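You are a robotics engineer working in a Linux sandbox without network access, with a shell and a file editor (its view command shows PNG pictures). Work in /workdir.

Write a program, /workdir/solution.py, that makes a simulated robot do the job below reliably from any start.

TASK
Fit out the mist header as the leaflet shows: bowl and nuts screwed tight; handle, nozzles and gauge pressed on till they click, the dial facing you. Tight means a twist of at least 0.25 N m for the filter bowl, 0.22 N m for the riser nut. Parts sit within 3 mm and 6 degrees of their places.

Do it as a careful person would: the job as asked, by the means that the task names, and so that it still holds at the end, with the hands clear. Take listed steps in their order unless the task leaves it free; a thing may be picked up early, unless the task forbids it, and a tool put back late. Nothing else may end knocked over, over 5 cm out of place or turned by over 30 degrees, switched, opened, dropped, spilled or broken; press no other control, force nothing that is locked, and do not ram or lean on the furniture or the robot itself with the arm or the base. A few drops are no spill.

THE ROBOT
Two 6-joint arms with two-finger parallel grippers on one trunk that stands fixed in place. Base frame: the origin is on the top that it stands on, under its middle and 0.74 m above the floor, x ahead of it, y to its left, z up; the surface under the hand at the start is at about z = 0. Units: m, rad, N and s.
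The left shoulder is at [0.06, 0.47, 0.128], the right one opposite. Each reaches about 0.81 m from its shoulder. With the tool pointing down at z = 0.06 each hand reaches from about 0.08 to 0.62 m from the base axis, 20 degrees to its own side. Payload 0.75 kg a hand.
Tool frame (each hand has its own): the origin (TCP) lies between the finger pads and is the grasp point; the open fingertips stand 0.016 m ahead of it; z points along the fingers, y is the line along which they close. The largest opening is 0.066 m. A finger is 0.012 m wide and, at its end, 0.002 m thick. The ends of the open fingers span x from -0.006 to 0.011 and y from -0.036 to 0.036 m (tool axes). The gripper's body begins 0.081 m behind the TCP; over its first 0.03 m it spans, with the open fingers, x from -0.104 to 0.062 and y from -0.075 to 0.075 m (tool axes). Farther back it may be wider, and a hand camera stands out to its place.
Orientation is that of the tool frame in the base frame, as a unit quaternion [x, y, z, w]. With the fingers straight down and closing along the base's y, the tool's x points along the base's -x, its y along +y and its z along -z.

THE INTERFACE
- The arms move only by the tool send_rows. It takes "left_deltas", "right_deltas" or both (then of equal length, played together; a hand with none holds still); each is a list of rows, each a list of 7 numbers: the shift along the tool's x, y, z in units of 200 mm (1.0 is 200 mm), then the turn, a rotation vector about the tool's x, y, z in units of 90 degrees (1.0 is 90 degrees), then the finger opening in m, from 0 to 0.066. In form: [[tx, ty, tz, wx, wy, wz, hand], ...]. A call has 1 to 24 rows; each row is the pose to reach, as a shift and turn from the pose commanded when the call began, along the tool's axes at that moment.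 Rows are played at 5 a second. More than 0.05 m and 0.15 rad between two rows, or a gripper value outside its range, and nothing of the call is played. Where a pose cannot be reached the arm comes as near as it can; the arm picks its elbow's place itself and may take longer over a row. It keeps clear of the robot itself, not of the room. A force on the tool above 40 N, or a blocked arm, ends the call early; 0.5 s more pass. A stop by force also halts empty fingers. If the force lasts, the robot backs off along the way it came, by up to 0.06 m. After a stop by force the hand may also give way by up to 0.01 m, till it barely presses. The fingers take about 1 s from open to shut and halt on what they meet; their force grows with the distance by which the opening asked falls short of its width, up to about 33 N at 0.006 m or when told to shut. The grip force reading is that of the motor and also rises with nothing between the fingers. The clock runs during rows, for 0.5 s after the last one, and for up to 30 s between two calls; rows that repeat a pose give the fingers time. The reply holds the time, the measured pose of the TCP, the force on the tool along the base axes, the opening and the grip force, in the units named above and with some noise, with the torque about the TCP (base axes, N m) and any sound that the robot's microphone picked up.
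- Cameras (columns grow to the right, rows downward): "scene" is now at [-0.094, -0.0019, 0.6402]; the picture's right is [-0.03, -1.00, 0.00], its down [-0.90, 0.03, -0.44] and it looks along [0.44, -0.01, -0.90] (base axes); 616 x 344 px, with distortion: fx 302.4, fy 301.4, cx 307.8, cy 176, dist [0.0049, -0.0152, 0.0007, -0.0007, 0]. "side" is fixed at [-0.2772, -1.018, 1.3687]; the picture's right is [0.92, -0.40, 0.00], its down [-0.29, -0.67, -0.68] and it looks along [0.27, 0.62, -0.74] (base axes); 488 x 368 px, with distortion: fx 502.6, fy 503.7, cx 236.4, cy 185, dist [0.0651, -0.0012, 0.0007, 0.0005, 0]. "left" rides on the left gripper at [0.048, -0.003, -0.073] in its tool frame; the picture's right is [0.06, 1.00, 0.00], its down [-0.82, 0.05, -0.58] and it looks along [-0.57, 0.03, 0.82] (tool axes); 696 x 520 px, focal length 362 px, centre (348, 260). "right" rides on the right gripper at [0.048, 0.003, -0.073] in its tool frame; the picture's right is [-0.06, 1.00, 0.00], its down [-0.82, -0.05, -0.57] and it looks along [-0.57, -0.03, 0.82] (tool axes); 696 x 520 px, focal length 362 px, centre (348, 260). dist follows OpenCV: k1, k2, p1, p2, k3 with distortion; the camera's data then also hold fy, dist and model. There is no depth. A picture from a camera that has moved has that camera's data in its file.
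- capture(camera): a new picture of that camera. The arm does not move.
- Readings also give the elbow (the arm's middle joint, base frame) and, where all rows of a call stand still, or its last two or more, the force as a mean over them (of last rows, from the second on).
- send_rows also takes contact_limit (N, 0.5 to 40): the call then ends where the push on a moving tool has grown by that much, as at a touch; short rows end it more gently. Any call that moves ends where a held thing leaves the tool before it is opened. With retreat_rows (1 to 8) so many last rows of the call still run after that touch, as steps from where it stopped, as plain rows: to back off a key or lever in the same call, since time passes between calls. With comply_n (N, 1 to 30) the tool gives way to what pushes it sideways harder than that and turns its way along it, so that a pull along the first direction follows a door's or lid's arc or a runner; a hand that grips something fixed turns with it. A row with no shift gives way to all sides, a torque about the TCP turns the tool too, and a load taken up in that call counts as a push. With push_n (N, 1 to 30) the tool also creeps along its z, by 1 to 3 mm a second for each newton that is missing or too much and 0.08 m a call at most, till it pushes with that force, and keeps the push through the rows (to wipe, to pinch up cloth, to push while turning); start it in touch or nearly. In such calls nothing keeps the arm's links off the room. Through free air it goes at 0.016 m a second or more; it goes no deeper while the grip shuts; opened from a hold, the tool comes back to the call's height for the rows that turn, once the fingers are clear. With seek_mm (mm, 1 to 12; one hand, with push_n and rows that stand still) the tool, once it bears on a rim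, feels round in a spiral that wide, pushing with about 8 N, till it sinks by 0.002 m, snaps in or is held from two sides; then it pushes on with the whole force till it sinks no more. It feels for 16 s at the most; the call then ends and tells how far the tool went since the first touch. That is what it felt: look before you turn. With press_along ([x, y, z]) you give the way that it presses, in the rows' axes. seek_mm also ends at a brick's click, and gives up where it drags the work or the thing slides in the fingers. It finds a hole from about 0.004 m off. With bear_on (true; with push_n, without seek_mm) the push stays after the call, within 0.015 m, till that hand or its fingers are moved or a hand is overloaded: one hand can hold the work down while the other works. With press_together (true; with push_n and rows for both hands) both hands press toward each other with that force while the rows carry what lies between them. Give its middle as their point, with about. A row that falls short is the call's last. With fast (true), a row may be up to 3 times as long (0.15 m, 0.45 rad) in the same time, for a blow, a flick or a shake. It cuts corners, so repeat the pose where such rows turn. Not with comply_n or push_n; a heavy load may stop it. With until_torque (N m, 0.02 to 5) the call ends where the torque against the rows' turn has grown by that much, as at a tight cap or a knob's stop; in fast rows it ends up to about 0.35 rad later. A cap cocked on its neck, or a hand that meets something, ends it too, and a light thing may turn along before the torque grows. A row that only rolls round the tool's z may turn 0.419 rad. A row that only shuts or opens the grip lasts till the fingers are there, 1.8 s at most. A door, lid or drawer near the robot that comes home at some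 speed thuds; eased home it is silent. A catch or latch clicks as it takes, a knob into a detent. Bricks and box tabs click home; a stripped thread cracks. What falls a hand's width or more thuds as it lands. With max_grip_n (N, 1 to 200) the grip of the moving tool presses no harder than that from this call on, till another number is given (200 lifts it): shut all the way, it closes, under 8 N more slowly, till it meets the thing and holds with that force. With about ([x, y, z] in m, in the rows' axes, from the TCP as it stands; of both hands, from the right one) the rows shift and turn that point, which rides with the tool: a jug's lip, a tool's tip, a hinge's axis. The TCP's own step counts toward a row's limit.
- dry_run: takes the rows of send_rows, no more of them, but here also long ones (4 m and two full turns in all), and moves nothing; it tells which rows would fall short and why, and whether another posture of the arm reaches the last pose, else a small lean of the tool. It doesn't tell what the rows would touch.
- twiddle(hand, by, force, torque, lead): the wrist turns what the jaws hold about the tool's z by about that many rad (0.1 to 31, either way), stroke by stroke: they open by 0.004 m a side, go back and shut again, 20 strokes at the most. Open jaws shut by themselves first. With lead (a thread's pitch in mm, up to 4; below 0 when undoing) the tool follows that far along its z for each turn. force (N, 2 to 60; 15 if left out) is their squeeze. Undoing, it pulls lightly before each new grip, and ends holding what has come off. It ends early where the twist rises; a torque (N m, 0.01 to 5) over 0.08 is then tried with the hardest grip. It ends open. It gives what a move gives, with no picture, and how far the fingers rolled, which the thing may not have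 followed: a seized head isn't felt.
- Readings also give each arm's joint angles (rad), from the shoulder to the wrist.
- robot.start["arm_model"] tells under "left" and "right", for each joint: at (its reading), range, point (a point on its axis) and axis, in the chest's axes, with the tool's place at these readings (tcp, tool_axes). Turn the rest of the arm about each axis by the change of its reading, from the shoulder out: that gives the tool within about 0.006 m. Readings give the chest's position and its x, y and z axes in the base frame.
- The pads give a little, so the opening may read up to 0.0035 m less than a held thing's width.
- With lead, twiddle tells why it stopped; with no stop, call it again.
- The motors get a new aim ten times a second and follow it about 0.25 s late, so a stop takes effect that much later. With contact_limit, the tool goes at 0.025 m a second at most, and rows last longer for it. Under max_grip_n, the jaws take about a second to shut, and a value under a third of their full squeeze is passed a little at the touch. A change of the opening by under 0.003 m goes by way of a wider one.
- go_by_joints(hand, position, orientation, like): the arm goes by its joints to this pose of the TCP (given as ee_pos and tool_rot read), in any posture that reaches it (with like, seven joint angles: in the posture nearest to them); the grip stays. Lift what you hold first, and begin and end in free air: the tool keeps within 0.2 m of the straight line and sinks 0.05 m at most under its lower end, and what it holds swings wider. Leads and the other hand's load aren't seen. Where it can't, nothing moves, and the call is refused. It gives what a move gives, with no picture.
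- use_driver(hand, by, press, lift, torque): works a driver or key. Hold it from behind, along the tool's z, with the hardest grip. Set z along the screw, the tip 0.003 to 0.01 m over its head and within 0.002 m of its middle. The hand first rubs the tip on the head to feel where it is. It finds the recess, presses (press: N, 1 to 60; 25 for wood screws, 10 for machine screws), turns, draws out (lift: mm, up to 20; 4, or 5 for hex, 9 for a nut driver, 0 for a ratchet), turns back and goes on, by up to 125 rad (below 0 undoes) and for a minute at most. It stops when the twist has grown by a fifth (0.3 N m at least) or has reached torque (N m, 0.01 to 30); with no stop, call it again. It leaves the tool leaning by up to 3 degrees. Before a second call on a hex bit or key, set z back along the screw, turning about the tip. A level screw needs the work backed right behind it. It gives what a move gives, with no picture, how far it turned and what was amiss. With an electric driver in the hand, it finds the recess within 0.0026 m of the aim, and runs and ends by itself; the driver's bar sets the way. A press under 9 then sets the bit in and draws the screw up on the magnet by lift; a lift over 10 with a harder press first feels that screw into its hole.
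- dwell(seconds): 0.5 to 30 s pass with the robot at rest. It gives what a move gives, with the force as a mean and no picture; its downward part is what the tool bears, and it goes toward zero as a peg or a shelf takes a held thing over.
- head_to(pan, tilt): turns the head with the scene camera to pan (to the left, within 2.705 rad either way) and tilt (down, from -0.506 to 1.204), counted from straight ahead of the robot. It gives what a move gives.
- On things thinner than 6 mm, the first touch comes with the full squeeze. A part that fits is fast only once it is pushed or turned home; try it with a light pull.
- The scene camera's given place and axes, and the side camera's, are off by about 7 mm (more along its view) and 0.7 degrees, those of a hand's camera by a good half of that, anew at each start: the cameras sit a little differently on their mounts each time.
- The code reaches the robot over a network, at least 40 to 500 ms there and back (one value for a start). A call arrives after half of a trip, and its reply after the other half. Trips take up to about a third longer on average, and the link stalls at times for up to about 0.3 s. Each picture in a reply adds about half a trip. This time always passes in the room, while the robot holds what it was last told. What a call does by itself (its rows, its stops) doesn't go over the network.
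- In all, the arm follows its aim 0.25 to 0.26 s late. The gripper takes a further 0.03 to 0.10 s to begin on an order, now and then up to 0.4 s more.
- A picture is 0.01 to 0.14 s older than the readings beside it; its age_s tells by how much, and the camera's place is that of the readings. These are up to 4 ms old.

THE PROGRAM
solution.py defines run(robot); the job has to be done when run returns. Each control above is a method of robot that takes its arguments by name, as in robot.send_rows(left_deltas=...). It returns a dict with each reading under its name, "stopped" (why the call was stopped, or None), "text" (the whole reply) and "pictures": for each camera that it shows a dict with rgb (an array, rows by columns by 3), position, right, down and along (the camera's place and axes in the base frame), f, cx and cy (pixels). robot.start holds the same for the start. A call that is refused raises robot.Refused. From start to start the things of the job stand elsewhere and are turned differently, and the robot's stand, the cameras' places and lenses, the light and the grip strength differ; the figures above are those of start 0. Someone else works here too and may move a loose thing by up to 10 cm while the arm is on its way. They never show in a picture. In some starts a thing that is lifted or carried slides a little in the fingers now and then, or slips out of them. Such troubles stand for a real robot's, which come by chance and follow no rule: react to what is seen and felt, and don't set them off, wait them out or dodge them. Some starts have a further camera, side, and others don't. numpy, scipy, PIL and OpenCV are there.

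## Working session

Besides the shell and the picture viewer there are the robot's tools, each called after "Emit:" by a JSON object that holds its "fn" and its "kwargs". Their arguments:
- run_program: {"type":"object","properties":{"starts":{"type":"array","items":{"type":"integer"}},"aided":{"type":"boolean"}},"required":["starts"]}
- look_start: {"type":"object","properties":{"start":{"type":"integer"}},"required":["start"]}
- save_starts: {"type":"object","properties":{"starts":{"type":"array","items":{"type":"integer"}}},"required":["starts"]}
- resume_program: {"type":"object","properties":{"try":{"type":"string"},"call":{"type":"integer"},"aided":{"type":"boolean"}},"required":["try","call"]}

Start 0 reads:
time: 0.0
left_ee_pos: [0.3032, 0.1825, 0.2443]
left_tool_rot: [0.002, 1.0, 0.008, -0.007]
left_force: [0.2, -1.1, -1.0]
left_ft_torque: [0.02, -0.01, -0.04]
left_finger_gap: 0.0659
left_finger_force: 0.0
left_joint angles: [0.869, 0.073, 0.0, 1.428, 0.0, 1.662, 0.864]
left_elbow: [0.1121, 0.4077, 0.4229]
right_ee_pos: [0.3288, -0.1271, 0.2433]
right_tool_rot: [-0.003, 1.0, -0.007, -0.006]
right_force: [-0.2, 0.1, 0.5]
right_ft_torque: [-0.01, 0.01, -0.03]
right_finger_gap: 0.0659
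right_finger_force: 0.0
right_joint angles: [0.906, 0.291, 0.0, 1.131, 0.002, 1.74, 0.897]
right_elbow: [0.1481, -0.357, 0.398]
chest position: [0.0, -0.0001, 0.1282]
chest axes: [[1.0, 0.0, 0.0], [0.0, 1.0, 0.0], [0.0, 0.0, 1.0]]
head pan, tilt: [-0.03, 1.11]
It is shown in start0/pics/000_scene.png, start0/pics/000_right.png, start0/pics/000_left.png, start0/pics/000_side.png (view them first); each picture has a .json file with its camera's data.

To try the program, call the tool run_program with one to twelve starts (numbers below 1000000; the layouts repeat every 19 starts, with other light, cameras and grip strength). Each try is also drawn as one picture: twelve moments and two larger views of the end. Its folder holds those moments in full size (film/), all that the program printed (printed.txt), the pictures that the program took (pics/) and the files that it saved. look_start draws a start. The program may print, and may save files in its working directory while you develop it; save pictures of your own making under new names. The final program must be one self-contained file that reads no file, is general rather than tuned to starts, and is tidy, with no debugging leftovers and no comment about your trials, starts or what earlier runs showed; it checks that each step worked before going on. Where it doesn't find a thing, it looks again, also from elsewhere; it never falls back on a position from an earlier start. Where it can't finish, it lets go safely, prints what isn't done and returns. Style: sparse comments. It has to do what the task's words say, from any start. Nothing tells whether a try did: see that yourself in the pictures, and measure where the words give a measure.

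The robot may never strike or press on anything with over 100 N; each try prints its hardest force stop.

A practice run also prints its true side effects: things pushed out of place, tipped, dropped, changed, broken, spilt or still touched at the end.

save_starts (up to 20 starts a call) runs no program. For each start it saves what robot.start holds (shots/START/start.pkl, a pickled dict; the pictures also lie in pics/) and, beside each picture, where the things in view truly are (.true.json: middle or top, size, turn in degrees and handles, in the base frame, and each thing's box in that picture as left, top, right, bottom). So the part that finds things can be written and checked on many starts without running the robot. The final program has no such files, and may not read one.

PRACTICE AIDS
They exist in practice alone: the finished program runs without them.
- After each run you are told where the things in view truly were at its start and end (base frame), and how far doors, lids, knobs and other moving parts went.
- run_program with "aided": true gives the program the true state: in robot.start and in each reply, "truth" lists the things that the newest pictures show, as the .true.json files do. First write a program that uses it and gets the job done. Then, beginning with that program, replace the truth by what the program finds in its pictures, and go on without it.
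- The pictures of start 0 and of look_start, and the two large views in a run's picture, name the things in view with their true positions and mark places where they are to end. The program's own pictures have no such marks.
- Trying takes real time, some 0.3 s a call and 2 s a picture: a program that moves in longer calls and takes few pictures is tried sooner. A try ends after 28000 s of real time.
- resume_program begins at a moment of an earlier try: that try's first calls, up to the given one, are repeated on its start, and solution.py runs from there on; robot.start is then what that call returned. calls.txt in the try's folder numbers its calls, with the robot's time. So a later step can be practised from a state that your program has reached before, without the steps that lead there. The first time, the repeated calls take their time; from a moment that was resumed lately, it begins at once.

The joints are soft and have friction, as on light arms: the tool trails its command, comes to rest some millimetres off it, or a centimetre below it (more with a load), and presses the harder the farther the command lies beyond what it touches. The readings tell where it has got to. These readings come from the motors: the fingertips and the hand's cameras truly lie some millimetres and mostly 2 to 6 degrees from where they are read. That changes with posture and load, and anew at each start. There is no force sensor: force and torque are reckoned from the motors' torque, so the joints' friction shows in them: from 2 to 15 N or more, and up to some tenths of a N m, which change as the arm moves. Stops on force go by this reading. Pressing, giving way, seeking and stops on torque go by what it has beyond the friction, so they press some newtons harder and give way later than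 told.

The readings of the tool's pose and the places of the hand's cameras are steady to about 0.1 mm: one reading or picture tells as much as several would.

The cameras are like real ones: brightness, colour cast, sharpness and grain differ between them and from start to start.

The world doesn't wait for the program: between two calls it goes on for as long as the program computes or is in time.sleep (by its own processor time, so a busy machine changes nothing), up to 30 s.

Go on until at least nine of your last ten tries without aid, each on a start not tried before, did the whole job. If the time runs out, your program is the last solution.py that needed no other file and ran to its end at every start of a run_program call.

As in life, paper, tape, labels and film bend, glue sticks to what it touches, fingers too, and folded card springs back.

```bash
cd /workdir; ls -laR . | head -60; for f in start0/pics/*.json; do echo $f; cat $f; echo; done; nproc; free -g; python3 -c "import cv2, numpy, scipy, sys; print(cv2.__version__, numpy.__version__, scipy.__version__, sys.version)"
```

```text
.:
total 16
drwxr-xr-x  4 agent agent 4096 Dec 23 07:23 .
drwxr-xr-x 22 root  root  4096 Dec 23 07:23 ..
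drwxr-xr-x  2 agent agent 4096 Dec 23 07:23 pics
drwxr-xr-x  3 agent agent 4096 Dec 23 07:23 start0

./pics:
total 8
drwxr-xr-x 2 agent agent 4096 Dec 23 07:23 .
drwxr-xr-x 4 agent agent 4096 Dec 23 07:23 ..

./start0:
total 12
drwxr-xr-x 3 agent agent 4096 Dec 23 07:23 .
drwxr-xr-x 4 agent agent 4096 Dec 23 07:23 ..
drwxr-xr-x 2 agent agent 4096 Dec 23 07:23 pics

./start0/pics:
total 1576
drwxr-xr-x 2 agent agent   4096 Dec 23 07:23 .
drwxr-xr-x 3 agent agent   4096 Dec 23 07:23 ..
-rw-r--r-- 1 agent agent    196 Jan  1  1970 000_left.json
-rw-r--r-- 1 agent agent 525539 Jan  1  1970 000_left.png
-rw-r--r-- 1 agent agent    201 Jan  1  1970 000_right.json
-rw-r--r-- 1 agent agent 431724 Jan  1  1970 000_right.png
-rw-r--r-- 1 agent agent    279 Jan  1  1970 000_scene.json
-rw-r--r-- 1 agent agent 304634 Jan  1  1970 000_scene.png
-rw-r--r-- 1 agent agent    276 Jan  1  1970 000_side.json
-rw-r--r-- 1 agent agent 318024 Jan  1  1970 000_side.png
start0/pics/000_left.json
{"position": [0.2571, 0.1773, 0.3174], "right": [-0.055, 0.9983, 0.0171], "down": [0.825, 0.0358, 0.5639], "along": [0.5624, 0.0452, -0.8257], "f": 362.0, "cx": 348.0, "cy": 260.0, "age_s": 0.034}
start0/pics/000_right.json
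{"position": [0.2814, -0.1232, 0.3168], "right": [0.0528, 0.9985, -0.0146], "down": [0.8252, -0.0353, 0.5636], "along": [0.5623, -0.0418, -0.8259], "f": 362.0, "cx": 348.0, "cy": 260.0, "age_s": 0.051}
start0/pics/000_scene.json
{"position": [-0.094, -0.0019, 0.6402], "right": [-0.0294, -0.9996, 0.0], "down": [-0.8954, 0.0263, -0.4444], "along": [0.4442, -0.0131, -0.8958], "f": 302.4, "cx": 307.8, "cy": 176.0, "fy": 301.4, "dist": [0.0049, -0.0152, 0.0007, -0.0007, 0], "model": "radial", "age_s": 0.043}
start0/pics/000_side.json
{"position": [-0.2772, -1.018, 1.3687], "right": [0.9168, -0.3993, 0.0], "down": [-0.2935, -0.674, -0.6779], "along": [0.2707, 0.6215, -0.7351], "f": 502.6, "cx": 236.4, "cy": 185.0, "fy": 503.7, "dist": [0.0651, -0.0012, 0.0007, 0.0005, 0], "model": "radial", "age_s": 0.093}
2
               total        used        free      shared  buff/cache   available
Mem:               3           0           3           0           0           3
Swap:              0           0           0
4.12.0 2.3.5 1.16.1 3.13.15 (main, Aug  5 2026, 12:25:43) [GCC 15.3.0]
```

View /workdir/start0/pics/000_scene.png

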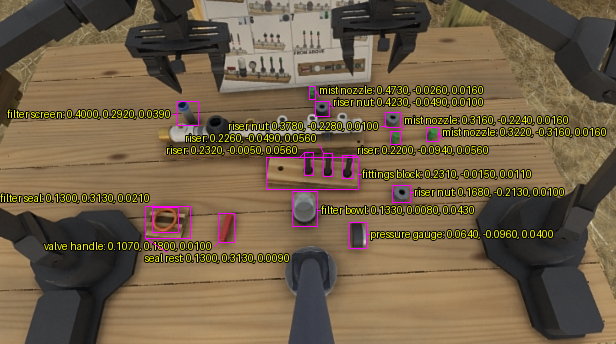

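View /workdir/start0/pics/000_right.png

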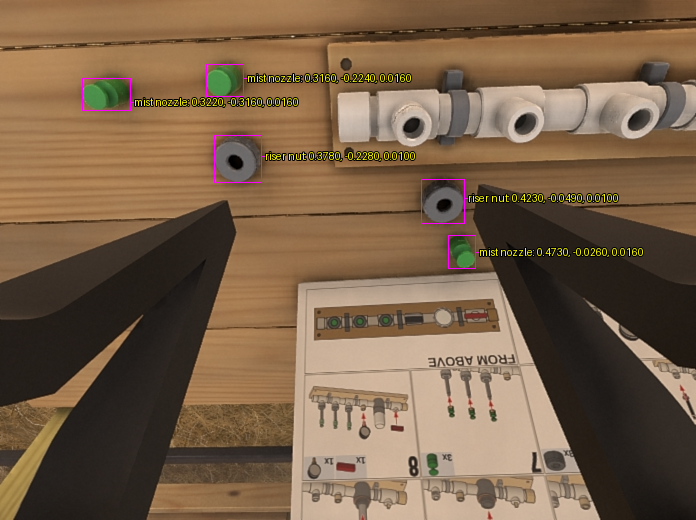

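View /workdir/start0/pics/000_left.png

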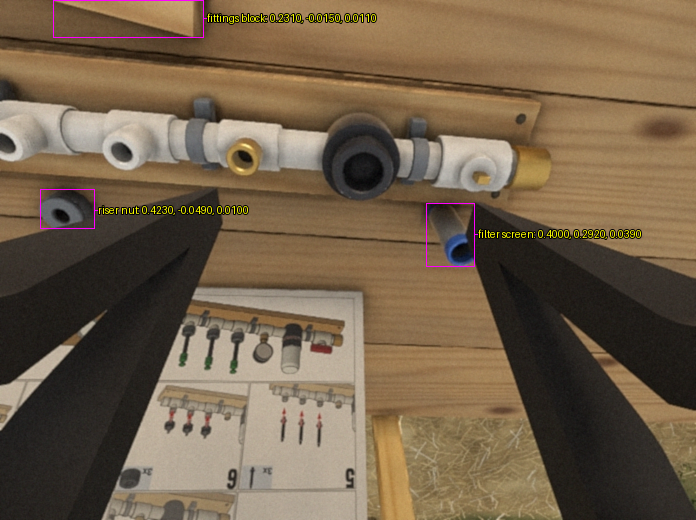

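View /workdir/start0/pics/000_side.png

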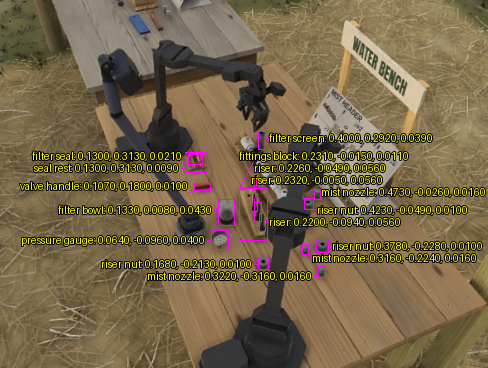

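Emit:
{"fn": "save_starts", "kwargs": {"starts": [0,1,2,3,4,5,6,7,8,9,10,11,12,13,14,15,16,17,18]}}

```text
shots/0: start.pkl, pics/000_scene.true.json, pics/000_right.true.json, pics/000_left.true.json, pics/000_side.true.json
shots/1: start.pkl, pics/000_scene.true.json, pics/000_right.true.json, pics/000_left.true.json, pics/000_side.true.json
shots/2: start.pkl, pics/000_scene.true.json, pics/000_right.true.json, pics/000_left.true.json, pics/000_side.true.json
shots/3: start.pkl, pics/000_scene.true.json, pics/000_right.true.json, pics/000_left.true.json, pics/000_side.true.json
shots/4: start.pkl, pics/000_scene.true.json, pics/000_right.true.json, pics/000_left.true.json, pics/000_side.true.json
shots/5: start.pkl, pics/000_scene.true.json, pics/000_right.true.json, pics/000_left.true.json, pics/000_side.true.json
shots/6: start.pkl, pics/000_scene.true.json, pics/000_right.true.json, pics/000_left.true.json, pics/000_side.true.json
shots/7: start.pkl, pics/000_scene.true.json, pics/000_right.true.json, pics/000_left.true.json, pics/000_side.true.json
shots/8: start.pkl, pics/000_scene.true.json, pics/000_right.true.json, pics/000_left.true.json, pics/000_side.true.json
shots/9: start.pkl, pics/000_scene.true.json, pics/000_right.true.json, pics/000_left.true.json, pics/000_side.true.json
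shots/10: start.pkl, pics/000_scene.true.json, pics/000_right.true.json, pics/000_left.true.json, pics/000_side.true.json
shots/11: start.pkl, pics/000_scene.true.json, pics/000_right.true.json, pics/000_left.true.json, pics/000_side.true.json
shots/12: start.pkl, pics/000_scene.true.json, pics/000_right.true.json, pics/000_left.true.json, pics/000_side.true.json
shots/13: start.pkl, pics/000_scene.true.json, pics/000_right.true.json, pics/000_left.true.json, pics/000_side.true.json
shots/14: start.pkl, pics/000_scene.true.json, pics/000_right.true.json, pics/000_left.true.json, pics/000_side.true.json
shots/15: start.pkl, pics/000_scene.true.json, pics/000_right.true.json, pics/000_left.true.json, pics/000_side.true.json
shots/16: start.pkl, pics/000_scene.true.json, pics/000_right.true.json, pics/000_left.true.json, pics/000_side.true.json
shots/17: start.pkl, pics/000_scene.true.json, pics/000_right.true.json, pics/000_left.true.json, pics/000_side.true.json
shots/18: start.pkl, pics/000_scene.true.json, pics/000_right.true.json, pics/000_left.true.json, pics/000_side.true.json
```

```bash
cd /workdir; ls shots/0 shots/0/pics; cat shots/0/pics/000_scene.true.json; echo; python3 -c "
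import pickle, numpy as np
d=pickle.load(open('shots/0/start.pkl','rb'))
for k,v in d.items():
    if k=='pictures':
        for c,p in v.items(): print(c,{a:(b if a!='rgb' else b.shape) for a,b in p.items()})
    else: print(k,':',v)
"
```

```text
shots/0:
pics
start.pkl

shots/0/pics:
000_left.json
000_left.png
000_left.true.json
000_right.json
000_right.png
000_right.true.json
000_scene.json
000_scene.png
000_scene.true.json
000_side.json
000_side.png
000_side.true.json
{"time_s": 0.0, "things": [{"name": "filter seal", "centre": [0.13, 0.313, 0.021], "size": [0.054, 0.054, 0.005], "yaw": -97.0, "tilt": 0, "foot_top_z": [0.018, 0.023], "box": [152, 207, 178, 232]}, {"name": "filter screen", "centre": [0.4, 0.292, 0.039], "size": [0.025, 0.025, 0.077], "yaw": 160.0, "tilt": 0, "foot_top_z": [0.0, 0.077], "box": [177, 101, 198, 125]}, {"name": "riser", "centre": [0.232, -0.005, 0.056], "size": [0.022, 0.022, 0.095], "yaw": -98.0, "tilt": 0, "foot_top_z": [0.008, 0.103], "box": [304, 152, 313, 175]}, {"name": "riser", "centre": [0.226, -0.049, 0.056], "size": [0.022, 0.022, 0.095], "yaw": -98.0, "tilt": 0, "foot_top_z": [0.008, 0.103], "box": [323, 153, 332, 176]}, {"name": "riser", "centre": [0.22, -0.094, 0.056], "size": [0.022, 0.022, 0.095], "yaw": -98.0, "tilt": 0, "foot_top_z": [0.008, 0.103], "box": [342, 155, 353, 178]}, {"name": "valve handle", "centre": [0.107, 0.18, 0.01], "size": [0.06, 0.014, 0.02], "yaw": 167.0, "tilt": 0, "foot_top_z": [0.0, 0.02], "box": [218, 213, 234, 242]}, {"name": "filter bowl", "centre": [0.133, 0.008, 0.043], "size": [0.054, 0.054, 0.085], "yaw": -166.0, "tilt": 0, "foot_top_z": [0.0, 0.085], "box": [292, 191, 317, 226]}, {"name": "pressure gauge", "centre": [0.064, -0.096, 0.04], "size": [0.05, 0.024, 0.08], "yaw": -1.0, "tilt":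 0, "foot_top_z": [0.0, 0.08], "box": [349, 222, 366, 248]}, {"name": "riser nut", "centre": [0.168, -0.213, 0.01], "size": [0.036, 0.036, 0.019], "yaw": -79.0, "tilt": 0, "foot_top_z": [0.0, 0.019], "box": [392, 185, 410, 202]}, {"name": "mist nozzle", "centre": [0.316, -0.224, 0.016], "size": [0.019, 0.019, 0.032], "yaw": -137.0, "tilt": 0, "foot_top_z": [0.0, 0.032], "box": [390, 131, 400, 144]}, {"name": "riser nut", "centre": [0.378, -0.228, 0.01], "size": [0.036, 0.036, 0.019], "yaw": -157.0, "tilt": 0, "foot_top_z": [0.0, 0.019], "box": [385, 112, 400, 127]}, {"name": "mist nozzle", "centre": [0.322, -0.316, 0.016], "size": [0.019, 0.019, 0.032], "yaw": 50.0, "tilt": 0, "foot_top_z": [0.0, 0.032], "box": [426, 127, 438, 141]}, {"name": "riser nut", "centre": [0.423, -0.049, 0.01], "size": [0.036, 0.036, 0.019], "yaw": -155.0, "tilt": 0, "foot_top_z": [0.0, 0.019], "box": [315, 101, 329, 116]}, {"name": "mist nozzle", "centre": [0.473, -0.026, 0.016], "size": [0.019, 0.019, 0.032], "yaw": 81.0, "tilt": 0, "foot_top_z": [0.0, 0.032], "box": [309, 86, 315, 99]}, {"name": "fittings block", "centre": [0.231, -0.015, 0.011], "size": [0.21, 0.06, 0.022], "yaw": -98.0, "tilt": 0, "foot_top_z": [0.0, 0.022], "box": [266, 157, 358, 189]}, {"name": "seal rest", "centre": [0.13, 0.313, 0.009], "size": [0.08, 0.07, 0.018], "yaw": -97.0, "tilt": 0, "foot_top_z": [0.0, 0.018], "box": [145, 206, 190, 238]}]}
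stopped : None
text : time: 0.0
left_ee_pos: [0.3032, 0.1825, 0.2443]
left_tool_rot: [0.002, 1.0, 0.008, -0.007]
left_force: [0.2, -1.1, -1.0]
left_ft_torque: [0.02, -0.01, -0.04]
left_finger_gap: 0.0659
left_finger_force: 0.0
left_joint angles: [0.869, 0.073, 0.0, 1.428, 0.0, 1.662, 0.864]
left_elbow: [0.1121, 0.4077, 0.4229]
right_ee_pos: [0.3288, -0.1271, 0.2433]
right_tool_rot: [-0.003, 1.0, -0.007, -0.006]
right_force: [-0.2, 0.1, 0.5]
right_ft_torque: [-0.01, 0.01, -0.03]
right_finger_gap: 0.0659
right_finger_force: 0.0
right_joint angles: [0.906, 0.291, 0.0, 1.131, 0.002, 1.74, 0.897]
right_elbow: [0.1481, -0.357, 0.398]
chest position: [0.0, -0.0001, 0.1282]
chest axes: [[1.0, 0.0, 0.0], [0.0, 1.0, 0.0], [0.0, 0.0, 1.0]]
head pan, tilt: [-0.03, 1.11]
time : 0.0
left_ee_pos : [0.3032, 0.1825, 0.2443]
left_tool_rot : [0.002, 1.0, 0.008, -0.007]
left_force : [0.2, -1.1, -1.0]
left_ft_torque : [0.02, -0.01, -0.04]
left_finger_gap : 0.0659
left_finger_force : 0.0
left_joint angles : [0.869, 0.073, 0.0, 1.428, 0.0, 1.662, 0.864]
left_elbow : [0.1121, 0.4077, 0.4229]
right_ee_pos : [0.3288, -0.1271, 0.2433]
right_tool_rot : [-0.003, 1.0, -0.007, -0.006]
right_force : [-0.2, 0.1, 0.5]
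right_ft_torque : [-0.01, 0.01, -0.03]
right_finger_gap : 0.0659
right_finger_force : 0.0
right_joint angles : [0.906, 0.291, 0.0, 1.131, 0.002, 1.74, 0.897]
right_elbow : [0.1481, -0.357, 0.398]
chest position : [0.0, -0.0001, 0.1282]
chest axes : [[1.0, 0.0, 0.0], [0.0, 1.0, 0.0], [0.0, 0.0, 1.0]]
head pan, tilt : [-0.03, 1.11]
scene {'position': array([-0.094 , -0.0019,  0.6402]), 'right': array([-0.0294, -0.9996,  0.    ]), 'down': array([-0.8954,  0.0263, -0.4444]), 'along': array([ 0.4442, -0.0131, -0.8958]), 'f': 302.4, 'cx': 307.8, 'cy': 176.0, 'fy': 301.4, 'dist': array([ 0.0049, -0.0152,  0.0007, -0.0007,  0.    ]), 'model': 'radial', 'age_s': 0.043, 'rgb': (344, 616, 3)}
right {'position': array([ 0.2814, -0.1232,  0.3168]), 'right': array([ 0.0528,  0.9985, -0.0146]), 'down': array([ 0.8252, -0.0353,  0.5636]), 'along': array([ 0.5623, -0.0418, -0.8259]), 'f': 362.0, 'cx': 348.0, 'cy': 260.0, 'age_s': 0.051, 'rgb': (520, 696, 3)}
left {'position': array([0.2571, 0.1773, 0.3174]), 'right': array([-0.055 ,  0.9983,  0.0171]), 'down': array([0.825 , 0.0358, 0.5639]), 'along': array([ 0.5624,  0.0452, -0.8257]), 'f': 362.0, 'cx': 348.0, 'cy': 260.0, 'age_s': 0.034, 'rgb': (520, 696, 3)}
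side {'position': array([-0.2772, -1.018 ,  1.3687]), 'right': array([ 0.9168, -0.3993,  0.    ]), 'down': array([-0.2935, -0.674 , -0.6779]), 'along': array([ 0.2707,  0.6215, -0.7351]), 'f': 502.6, 'cx': 236.4, 'cy': 185.0, 'fy': 503.7, 'dist': array([ 0.0651, -0.0012,  0.0007,  0.0005,  0.    ]), 'model': 'radial', 'age_s': 0.093, 'rgb': (368, 488, 3)}
arm_model : {'left': {'at': [0.86917, 0.07313, 0.0, 1.42716, 0.00052, 1.66208, 0.86446], 'range': [[-3.05433, 3.05433], [-1.81514, 1.22173], [0.0, 0.0], [0.03491, 3.10669], [-3.05433, 3.05433], [-1.8326, 2.19911], [-3.05433, 3.05433]], 'point': [[0.06, 0.47, -0.048], [0.06, 0.47, 0.0], [0.06, 0.47, 0.0], [0.1125, 0.4079, 0.2949], [0.2413, 0.2555, 0.3089], [0.3057, 0.1793, 0.316], [0.3042, 0.181, 0.2113]], 'axis': [[0.0, 0.0, -1.0], [0.7638, 0.6455, 0.0], [0.0, 0.0, 0.0], [0.7638, 0.6455, 0.0], [-0.6439, 0.7619, -0.0703], [0.7638, 0.6455, -0.0005], [0.0138, -0.0156, 0.9998]], 'slides': [False, False, False, False, False, False, False], 'tcp': [0.303, 0.1824, 0.1163], 'tool_axes': [[-0.9999, 0.0038, 0.0131], [0.004, 0.9999, 0.0156], [-0.013, 0.0156, -0.9998]]}, 'right': {'at': [0.90565, 0.2906, 0.0, 1.13167, 0.00175, 1.73957, 0.89727], 'range': [[-3.05433, 3.05433], [-1.81514, 1.22173], [0.0, 0.0], [0.03491, 3.10669], [-3.05433, 3.05433], [-1.8326, 2.19911], [-3.05433, 3.05433]], 'point': [[0.06, -0.47, -0.048], [0.06, -0.47, 0.0], [0.06, -0.47, 0.0], [0.1483, -0.3575, 0.2704], [0.2704, -0.2018, 0.3], [0.3314, -0.124, 0.3148], [0.33, -0.1256, 0.2101]], 'axis': [[0.0, 0.0, 1.0], [-0.7868, 0.6172, 0.0], [0.0, 0.0, 0.0], [-0.7868, 0.6172, 0.0], [0.6104, 0.7781, 0.148], [-0.787, 0.617, 0.0017], [-0.0137, -0.0148, -0.9998]], 'slides': [False, False, False, False, False, False, False], 'tcp': [0.3287, -0.127, 0.1151], 'tool_axes':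 [[-0.9999, -0.0077, 0.0131], [-0.0079, 0.9999, -0.0147], [-0.0129, -0.0148, -0.9998]]}}
```

```bash
cd /workdir; mkdir -p view; python3 -c "
import pickle, numpy as np, cv2
for g in range(2):
    ims=[]
    for s in range(g*10,min(19,g*10+10)):
        d=pickle.load(open(f'shots/{s}/start.pkl','rb'))
        im=d['pictures']['scene']['rgb'][:,:,::-1].copy()
        print(s, list(d['pictures']), im.shape, d['pictures']['scene']['position'], d['pictures']['scene']['f'], d['left_ee_pos'], d['right_ee_pos'], d['arm_model']['left']['point'][1], d['chest position'], d['head pan, tilt'])
        im=cv2.resize(im,(616,344))
        cv2.putText(im,str(s),(5,25),0,1,(0,255,255),2)
        ims.append(im)
    while len(ims)<12: ims.append(ims[0]*0)
    cv2.imwrite(f'view/scenes{g}.png',np.vstack([np.hstack(ims[i:i+3]) for i in range(0,12,3)]))
"
```

```text
0 ['scene', 'right', 'left', 'side'] (344, 616, 3) [-0.094  -0.0019  0.6402] 302.4 [0.3032, 0.1825, 0.2443] [0.3288, -0.1271, 0.2433] [0.06, 0.47, 0.0] [0.0, -0.0001, 0.1282] [-0.03, 1.11]
1 ['scene', 'right', 'left', 'side'] (344, 616, 3) [-0.0963  0.006   0.6384] 271.1 [0.3081, 0.2829, 0.2731] [0.3483, -0.0449, 0.2413] [0.06, 0.47, 0.0] [-0.0, -0.0001, 0.1279] [0.093, 1.138]
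2 ['scene', 'right', 'left', 'side'] (344, 616, 3) [-0.0866 -0.0109  0.6479] 299.6 [0.3496, 0.0474, 0.2422] [0.3043, -0.2871, 0.3167] [0.06, 0.47, 0.0] [0.0001, -0.0001, 0.1281] [-0.148, 0.998]
3 ['scene', 'right', 'left', 'side'] (344, 616, 3) [-0.0861  0.0165  0.6497] 272.8 [0.333, 0.2536, 0.2445] [0.2865, -0.028, 0.242] [0.06, 0.47, 0.0] [0.0001, -0.0001, 0.1282] [0.22, 0.976]
4 ['scene', 'right', 'left', 'side'] (344, 616, 3) [-0.0932  0.0268  0.6456] 249.1 [0.3169, 0.1565, 0.2697] [0.2692, -0.1016, 0.2779] [0.06, 0.47, 0.0] [0.0001, 0.0001, 0.128] [0.382, 1.031]
5 ['scene', 'right', 'left', 'side'] (344, 616, 3) [-0.0847  0.0069  0.6497] 279.9 [0.2871, 0.0212, 0.2419] [0.3357, -0.2485, 0.2657] [0.06, 0.47, 0.0] [0.0002, 0.0001, 0.128] [0.091, 0.976]
6 ['scene', 'right', 'left', 'side'] (344, 616, 3) [-0.1017  0.0087  0.6346] 239.2 [0.3054, 0.1786, 0.2762] [0.3329, -0.1135, 0.2425] [0.06, 0.47, 0.0] [-0.0, 0.0001, 0.128] [0.148, 1.201]
7 ['scene', 'right', 'left', 'side'] (344, 616, 3) [-0.0965  0.0029  0.6381] 270.1 [0.3096, 0.1701, 0.2441] [0.3408, -0.0874, 0.2425] [0.06, 0.47, 0.0] [0.0002, 0.0, 0.128] [0.045, 1.141]
8 ['scene', 'right', 'left', 'side'] (344, 616, 3) [-0.089   0.0133  0.6459] 250.0 [0.3319, 0.1206, 0.2429] [0.3122, -0.1651, 0.2438] [0.06, 0.47, 0.0] [0.0001, -0.0001, 0.1279] [0.185, 1.028]
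9 ['scene', 'right', 'left', 'side'] (344, 616, 3) [-0.0875 -0.0094  0.6467] 288.1 [0.3418, 0.0892, 0.2424] [0.2991, -0.1871, 0.2444] [0.06, 0.47, 0.0] [0.0001, -0.0001, 0.1279] [-0.129, 1.016]
10 ['scene', 'right', 'left', 'side'] (344, 616, 3) [-0.0943  0.0181  0.6421] 289.5 [0.3156, 0.1584, 0.2441] [0.3391, -0.0939, 0.2431] [0.06, 0.47, 0.0] [-0.0001, -0.0001, 0.128] [0.269, 1.082]
11 ['scene', 'right', 'left', 'side'] (344, 616, 3) [-0.0889  0.0077  0.6452] 301.4 [0.3518, 0.3101, 0.2847] [0.2857, -0.0273, 0.2417] [0.06, 0.47, 0.0] [0.0001, 0.0, 0.1279] [0.108, 1.037]
12 ['scene', 'right', 'left', 'side'] (344, 616, 3) [-0.0792  0.0058  0.6563] 252.9 [0.3464, 0.0685, 0.2421] [0.3965, -0.2851, 0.2437] [0.06, 0.47, 0.0] [0.0001, 0.0002, 0.128] [0.072, 0.894]
13 ['scene', 'right', 'left', 'side'] (344, 616, 3) [-0.0864 -0.0057  0.6477] 254.2 [0.3396, 0.2435, 0.2445] [0.3466, -0.0587, 0.2415] [0.06, 0.47, 0.0] [0.0, 0.0002, 0.1281] [-0.079, 1.002]
14 ['scene', 'right', 'left', 'side'] (344, 616, 3) [-0.0881 -0.0031  0.6457] 267.7 [0.2664, 0.1128, 0.2869] [0.3277, -0.1301, 0.2432] [0.06, 0.47, 0.0] [0.0001, 0.0, 0.1281] [-0.044, 1.03]
15 ['scene', 'right', 'left', 'side'] (344, 616, 3) [-0.0881 -0.0113  0.6465] 273.5 [0.2855, 0.0368, 0.2417] [0.2903, -0.2029, 0.2994] [0.06, 0.47, 0.0] [-0.0001, -0.0, 0.1279] [-0.157, 1.019]
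16 ['scene', 'right', 'left', 'side'] (344, 616, 3) [-0.0851  0.0058  0.6491] 249.9 [0.3313, 0.1236, 0.2634] [0.3236, -0.1389, 0.2432] [0.06, 0.47, 0.0] [0.0, 0.0001, 0.1281] [0.077, 0.984]
17 ['scene', 'right', 'left', 'side'] (344, 616, 3) [-0.0944  0.0165  0.6416] 261.1 [0.3377, 0.2465, 0.2441] [0.2867, -0.0112, 0.2418] [0.06, 0.47, 0.0] [-0.0, 0.0, 0.128] [0.246, 1.089]
18 ['scene', 'right', 'left', 'side'] (344, 616, 3) [-0.0805  0.0061  0.6546] 244.6 [0.2641, 0.118, 0.287] [0.3287, -0.1273, 0.271] [0.06, 0.47, 0.0] [-0.0001, 0.0002, 0.1278] [0.077, 0.913]
```

View /workdir/view/scenes0.png

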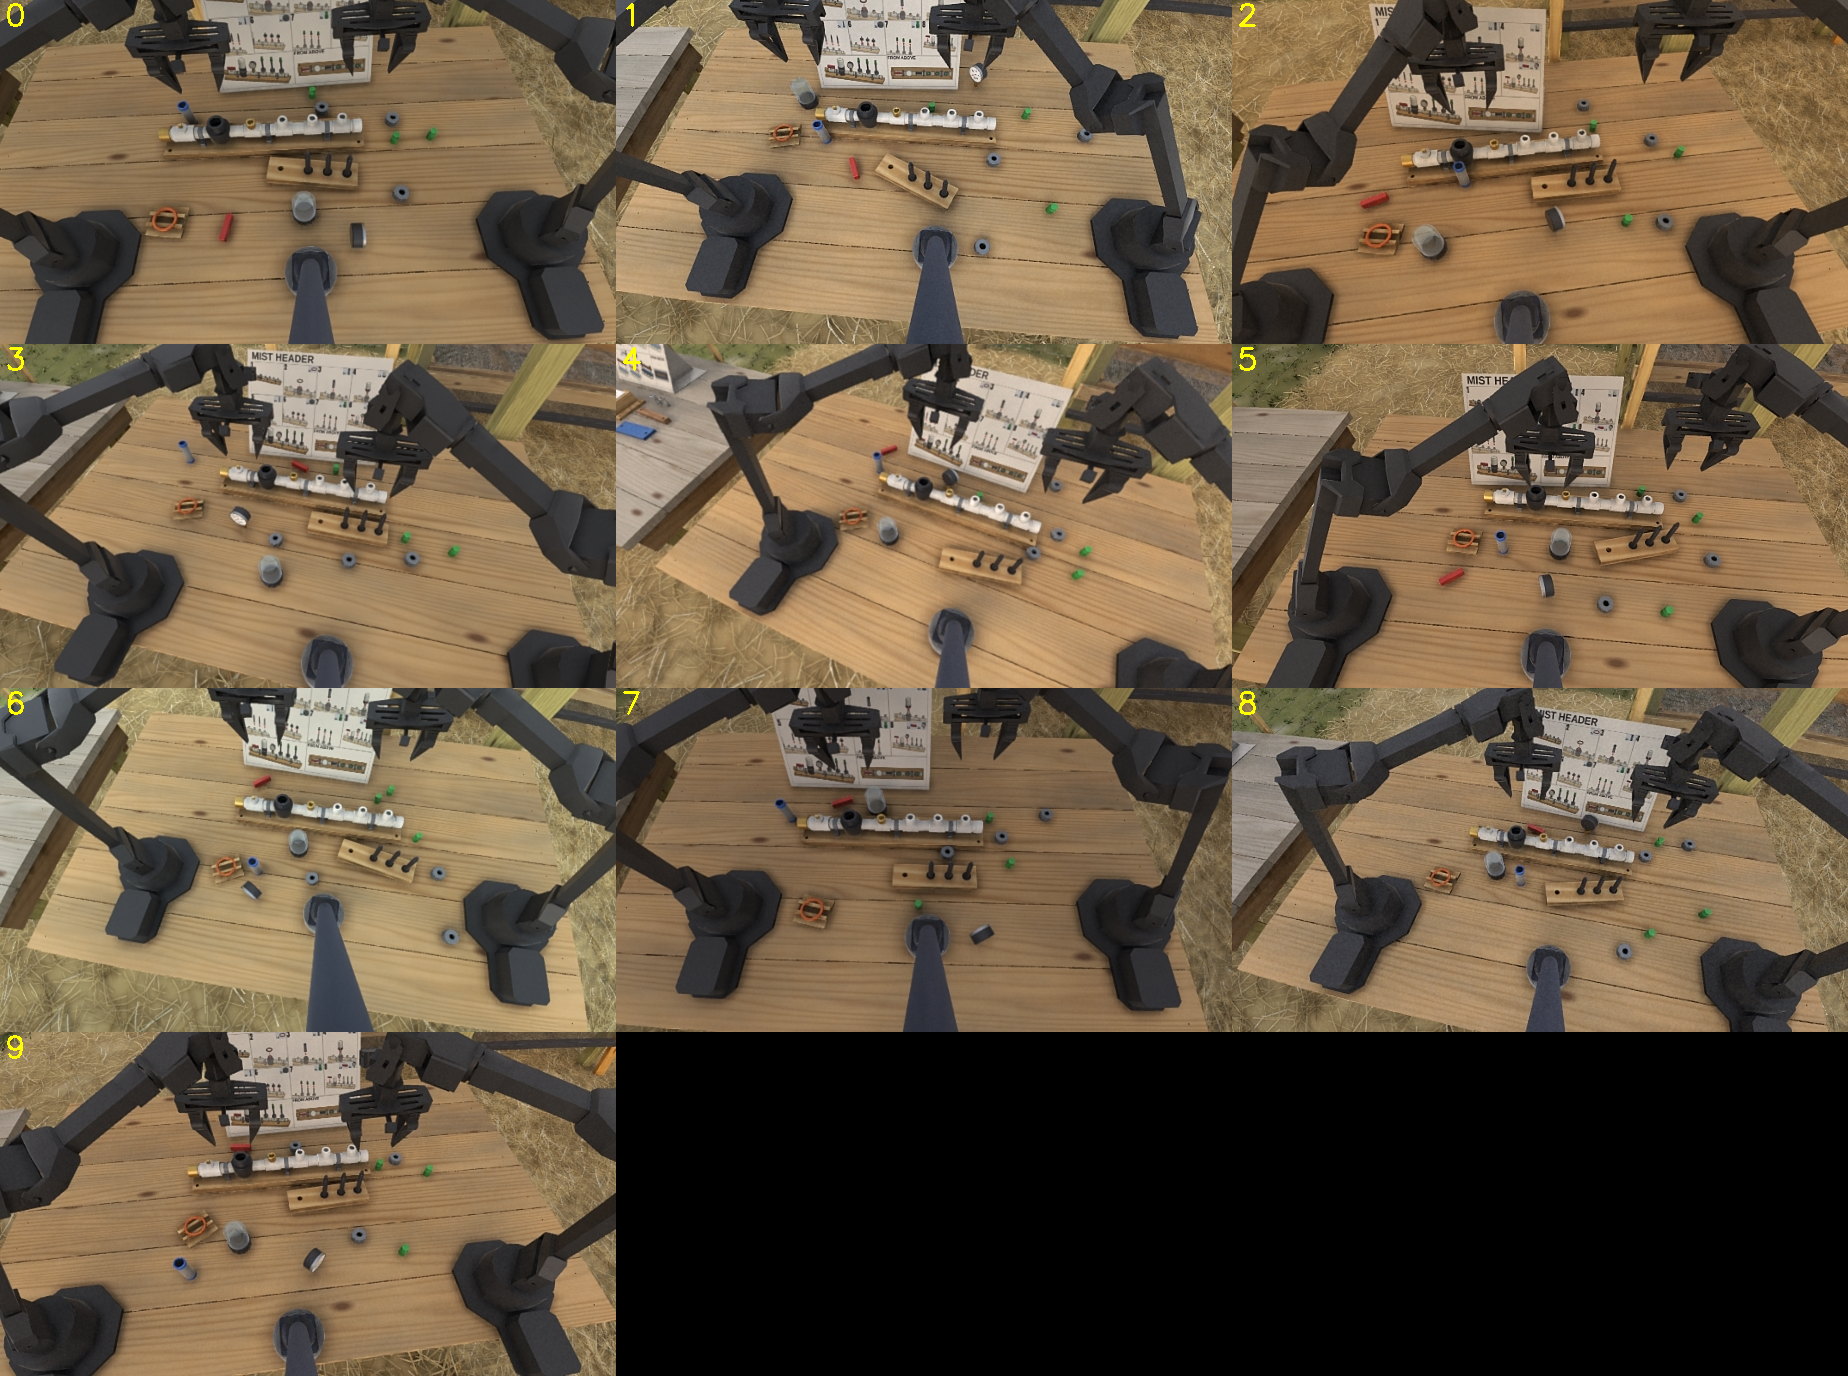

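View /workdir/view/scenes1.png

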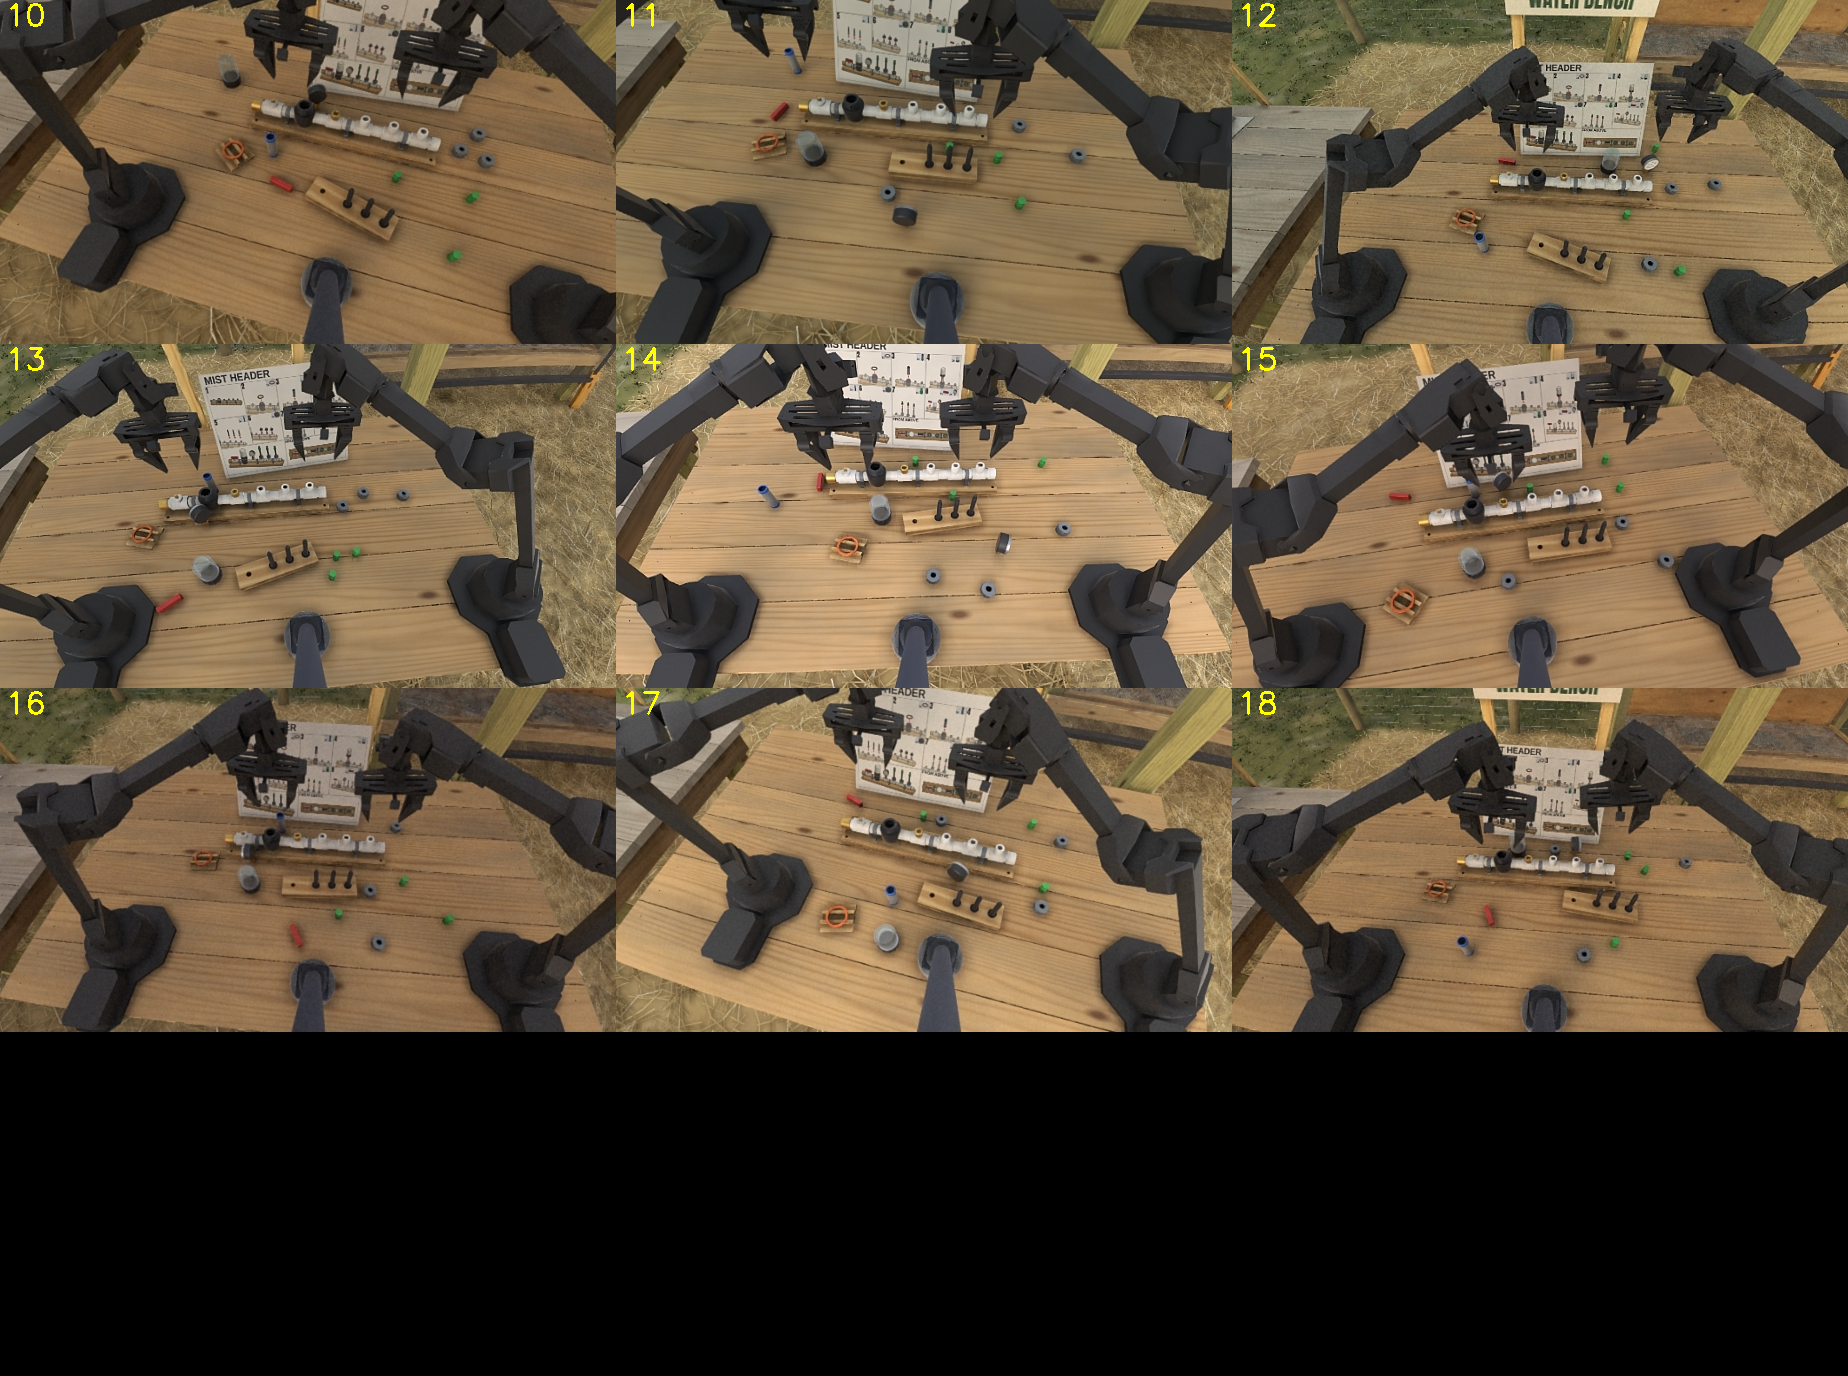

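```bash
cd /workdir; cat > truth.py <<'E'
import json,glob
def truth(s):
    out=[]
    for f in sorted(glob.glob(f'/workdir/shots/{s}/pics/*.true.json')):
        for t in json.load(open(f))['things']:
            if not any(o['name']==t['name'] and o['centre']==t['centre'] for o in out): out.append(t)
    return out
if __name__=='__main__':
    import collections
    by=collections.defaultdict(list)
    for s in range(19):
        T=truth(s)
        for t in T: by[t['name']].append((s,t))
    for n,l in by.items():
        print(n,len(l),set(tuple(t['size']) for s,t in l),set(t['centre'][2] for s,t in l), set(k for s,t in l for k in t))
        print('   ',' '.join(f"{s}:({t['centre'][0]*1000:.0f},{t['centre'][1]*1000:.0f}"+(f",{t['yaw']:.0f})" if n in('valve handle','pressure gauge','fittings block','seal rest') else ')') for s,t in l if n!='riser'))
E
python3 truth.py
```

```text
filter seal 19 {(0.054, 0.054, 0.005)} {0.021} {'centre', 'size', 'name', 'yaw', 'foot_top_z', 'box', 'tilt'}
    0:(130,313) 1:(285,440) 2:(211,289) 3:(312,457) 4:(189,367) 5:(262,232) 6:(92,282) 7:(61,277) 8:(182,340) 9:(282,226) 10:(250,303) 11:(328,458) 12:(263,251) 13:(307,442) 14:(227,171) 15:(138,281) 16:(324,360) 17:(33,265) 18:(294,342)
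filter screen 19 {(0.025, 0.025, 0.077)} {0.039} {'centre', 'size', 'name', 'yaw', 'foot_top_z', 'box', 'tilt'}
    0:(400,292) 1:(282,322) 2:(332,108) 3:(500,545) 4:(390,385) 5:(247,127) 6:(97,196) 7:(329,395) 8:(219,117) 9:(164,231) 10:(278,208) 11:(612,478) 12:(182,184) 13:(458,261) 14:(376,400) 15:(432,108) 16:(470,138) 17:(111,146) 18:(123,204)
riser 57 {(0.022, 0.022, 0.095)} {0.056} {'centre', 'size', 'name', 'yaw', 'foot_top_z', 'box', 'tilt'}
    
valve handle 19 {(0.06, 0.014, 0.02)} {0.01} {'centre', 'size', 'name', 'yaw', 'foot_top_z', 'box', 'tilt'}
    0:(107,180,167) 1:(195,225,-156) 2:(307,317,109) 3:(541,183,-113) 4:(482,396,141) 5:(158,239,-54) 6:(401,251,131) 7:(385,256,114) 8:(410,110,-108) 9:(542,117,-97) 10:(195,158,-103) 11:(440,470,160) 12:(493,167,81) 13:(105,330,-57) 14:(449,281,-176) 15:(458,326,77) 16:(110,50,-151) 17:(397,363,-112) 18:(224,171,-152)
filter bowl 19 {(0.054, 0.054, 0.085)} {0.043} {'centre', 'size', 'name', 'yaw', 'foot_top_z', 'box', 'tilt'}
    0:(133,8) 1:(410,405) 2:(172,173) 3:(162,162) 4:(175,243) 5:(256,-19) 6:(181,93) 7:(364,151) 8:(238,194) 9:(228,120) 10:(489,410) 11:(308,331) 12:(488,-179) 13:(172,237) 14:(323,90) 15:(198,117) 16:(249,198) 17:(9,126) 18:(474,121)
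pressure gauge 19 {(0.05, 0.024, 0.08)} {0.04} {'centre', 'size', 'name', 'yaw', 'foot_top_z', 'box', 'tilt'}
    0:(64,-96,-1) 1:(509,-93,-135) 2:(180,-88,16) 3:(289,280,-101) 4:(406,146,63) 5:(138,8,-163) 6:(28,185,-121) 7:(5,-118,119) 8:(434,-53,71) 9:(146,-49,-45) 10:(461,141,110) 11:(152,81,89) 12:(478,-299,-73) 13:(334,271,133) 14:(206,-215,-20) 15:(424,22,123) 16:(334,214,179) 17:(206,2,68) 18:(477,-70,7)
riser nut 57 {(0.036, 0.036, 0.019)} {0.01} {'centre', 'size', 'name', 'yaw', 'foot_top_z', 'box', 'tilt'}
    0:(168,-213) 0:(378,-228) 0:(423,-49) 1:(343,-391) 1:(17,-107) 1:(247,-139) 2:(555,-240) 2:(160,-340) 2:(399,-393) 3:(262,183) 3:(279,-169) 3:(241,-14) 4:(360,-201) 4:(276,-145) 4:(541,-173) 5:(261,-408) 5:(467,-366) 5:(123,-130) 6:(161,-300) 6:(-5,-322) 6:(95,42) 7:(226,-48) 7:(355,-331) 7:(277,-197) 8:(76,-178) 8:(444,-372) 8:(374,-236) 9:(447,-330) 9:(527,-45) 9:(212,-170) 10:(479,-299) 10:(413,-255) 10:(400,-321) 11:(460,-179) 11:(222,132) 11:(379,-319) 12:(434,-510) 12:(410,-368) 12:(162,-250) 13:(354,-137) 13:(400,-210) 13:(380,-332) 14:(265,-403) 14:(144,-43) 14:(105,-172) 15:(147,38) 15:(136,-355) 15:(261,-284) 16:(108,-159) 16:(254,-144) 16:(507,-245) 17:(185,-223) 17:(402,-273) 17:(389,81) 18:(462,-439) 18:(133,-93) 18:(485,-5)
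mist nozzle 57 {(0.019, 0.019, 0.032)} {0.016} {'centre', 'size', 'name', 'yaw', 'foot_top_z', 'box', 'tilt'}
    0:(316,-224) 0:(322,-316) 0:(473,-26) 1:(400,-234) 1:(402,35) 1:(121,-274) 2:(345,-449) 2:(174,-254) 2:(464,-246) 3:(336,-152) 3:(321,-271) 3:(547,67) 4:(256,-262) 4:(401,44) 4:(333,-275) 5:(117,-267) 5:(470,-250) 5:(388,-397) 6:(383,-123) 6:(263,-242) 6:(419,-161) 7:(197,-211) 7:(79,24) 7:(337,-168) 8:(216,-387) 8:(132,-240) 8:(433,-279) 9:(425,-275) 9:(160,-267) 9:(387,-407) 10:(288,-107) 10:(130,-248) 10:(281,-285) 11:(227,-169) 11:(347,-121) 11:(362,0) 12:(302,-211) 12:(148,-320) 12:(582,-353) 13:(138,-76) 13:(197,-148) 13:(191,-94) 14:(382,-113) 14:(519,-7) 14:(504,-406) 15:(494,-304) 15:(377,-315) 15:(418,-53) 16:(292,-242) 16:(183,-345) 16:(175,-56) 17:(238,-227) 17:(439,-185) 17:(386,136) 18:(417,-297) 18:(170,-174) 18:(474,-249)
fittings block 19 {(0.21, 0.06, 0.022)} {0.011} {'centre', 'size', 'name', 'yaw', 'foot_top_z', 'box', 'tilt'}
    0:(231,-15,-98) 1:(170,60,-115) 2:(283,-159,-91) 3:(336,1,-91) 4:(184,-19,-80) 5:(280,-215,-74) 6:(173,-128,-102) 7:(155,-15,-90) 8:(215,-63,-77) 9:(336,-112,-87) 10:(180,-15,-105) 11:(305,35,-90) 12:(170,-41,-108) 13:(179,65,-74) 14:(305,-76,-82) 15:(220,-127,-90) 16:(256,0,-86) 17:(138,-23,-94) 18:(277,-142,-96)
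seal rest 11 {(0.08, 0.07, 0.018)} {0.009} {'centre', 'size', 'name', 'yaw', 'foot_top_z', 'box', 'tilt'}
    0:(130,313,-97) 1:(285,440,-78) 3:(312,457,-71) 5:(262,232,-93) 9:(282,226,-56) 10:(250,303,-125) 11:(328,458,-69) 12:(263,251,-106) 13:(307,442,-107) 14:(227,171,-103) 18:(294,342,-97)
leaflet 8 {(0.42, 0.193, 0.265)} {0.133} {'centre', 'size', 'name', 'yaw', 'foot_top_z', 'box', 'tilt'}
    2:(604,85) 4:(586,118) 6:(554,115) 7:(541,213) 8:(587,-33) 15:(573,-17) 16:(614,88) 17:(550,172)
```

```bash
cd /workdir; cat > solution.py <<'E'
import numpy as np, cv2, pickle
from scipy.spatial.transform import Rotation as R
def run(robot):
    print([a for a in dir(robot) if not a.startswith('_')])
    import os; print(os.getcwd(), os.listdir('.'), os.path.exists('/workdir/truth.py'))
    D=R.from_quat([0,1,0,0])
    r=robot.go_by_joints(hand='right',position=[0.3,-0.35,0.28],orientation=list(D.as_quat()))
    print(r['text'], list(r['pictures']))
    for p,tilt in (([0.40,0.10,0.30],35),([0.43,0.15,0.22],40),([0.43,0.02,0.22],40),([0.47,0.15,0.33],45),([0.47,0.02,0.33],45)):
        q=(R.from_euler('y',-tilt,degrees=True)*D).as_quat()
        try:
            r=robot.go_by_joints(hand='left',position=p,orientation=list(q))
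            print(r['text'], list(r['pictures']))
            r=robot.capture(camera='left'); print(r['text'], list(r))
        except robot.Refused as e: print('refused',e)
    r=robot.send_rows(left_deltas=[[0,0,-0.1*i,0,0,0,0.066] for i in range(1,5)]); print(r['text'], list(r['pictures']))
    r=robot.dry_run(left_deltas=[[0,0,-0.1*i,0,0,0,0.066] for i in range(1,5)]); print(r)
    r=robot.head_to(pan=0,tilt=0.7); print(r['text'], list(r['pictures']))
E
```

```text
(no output)
```

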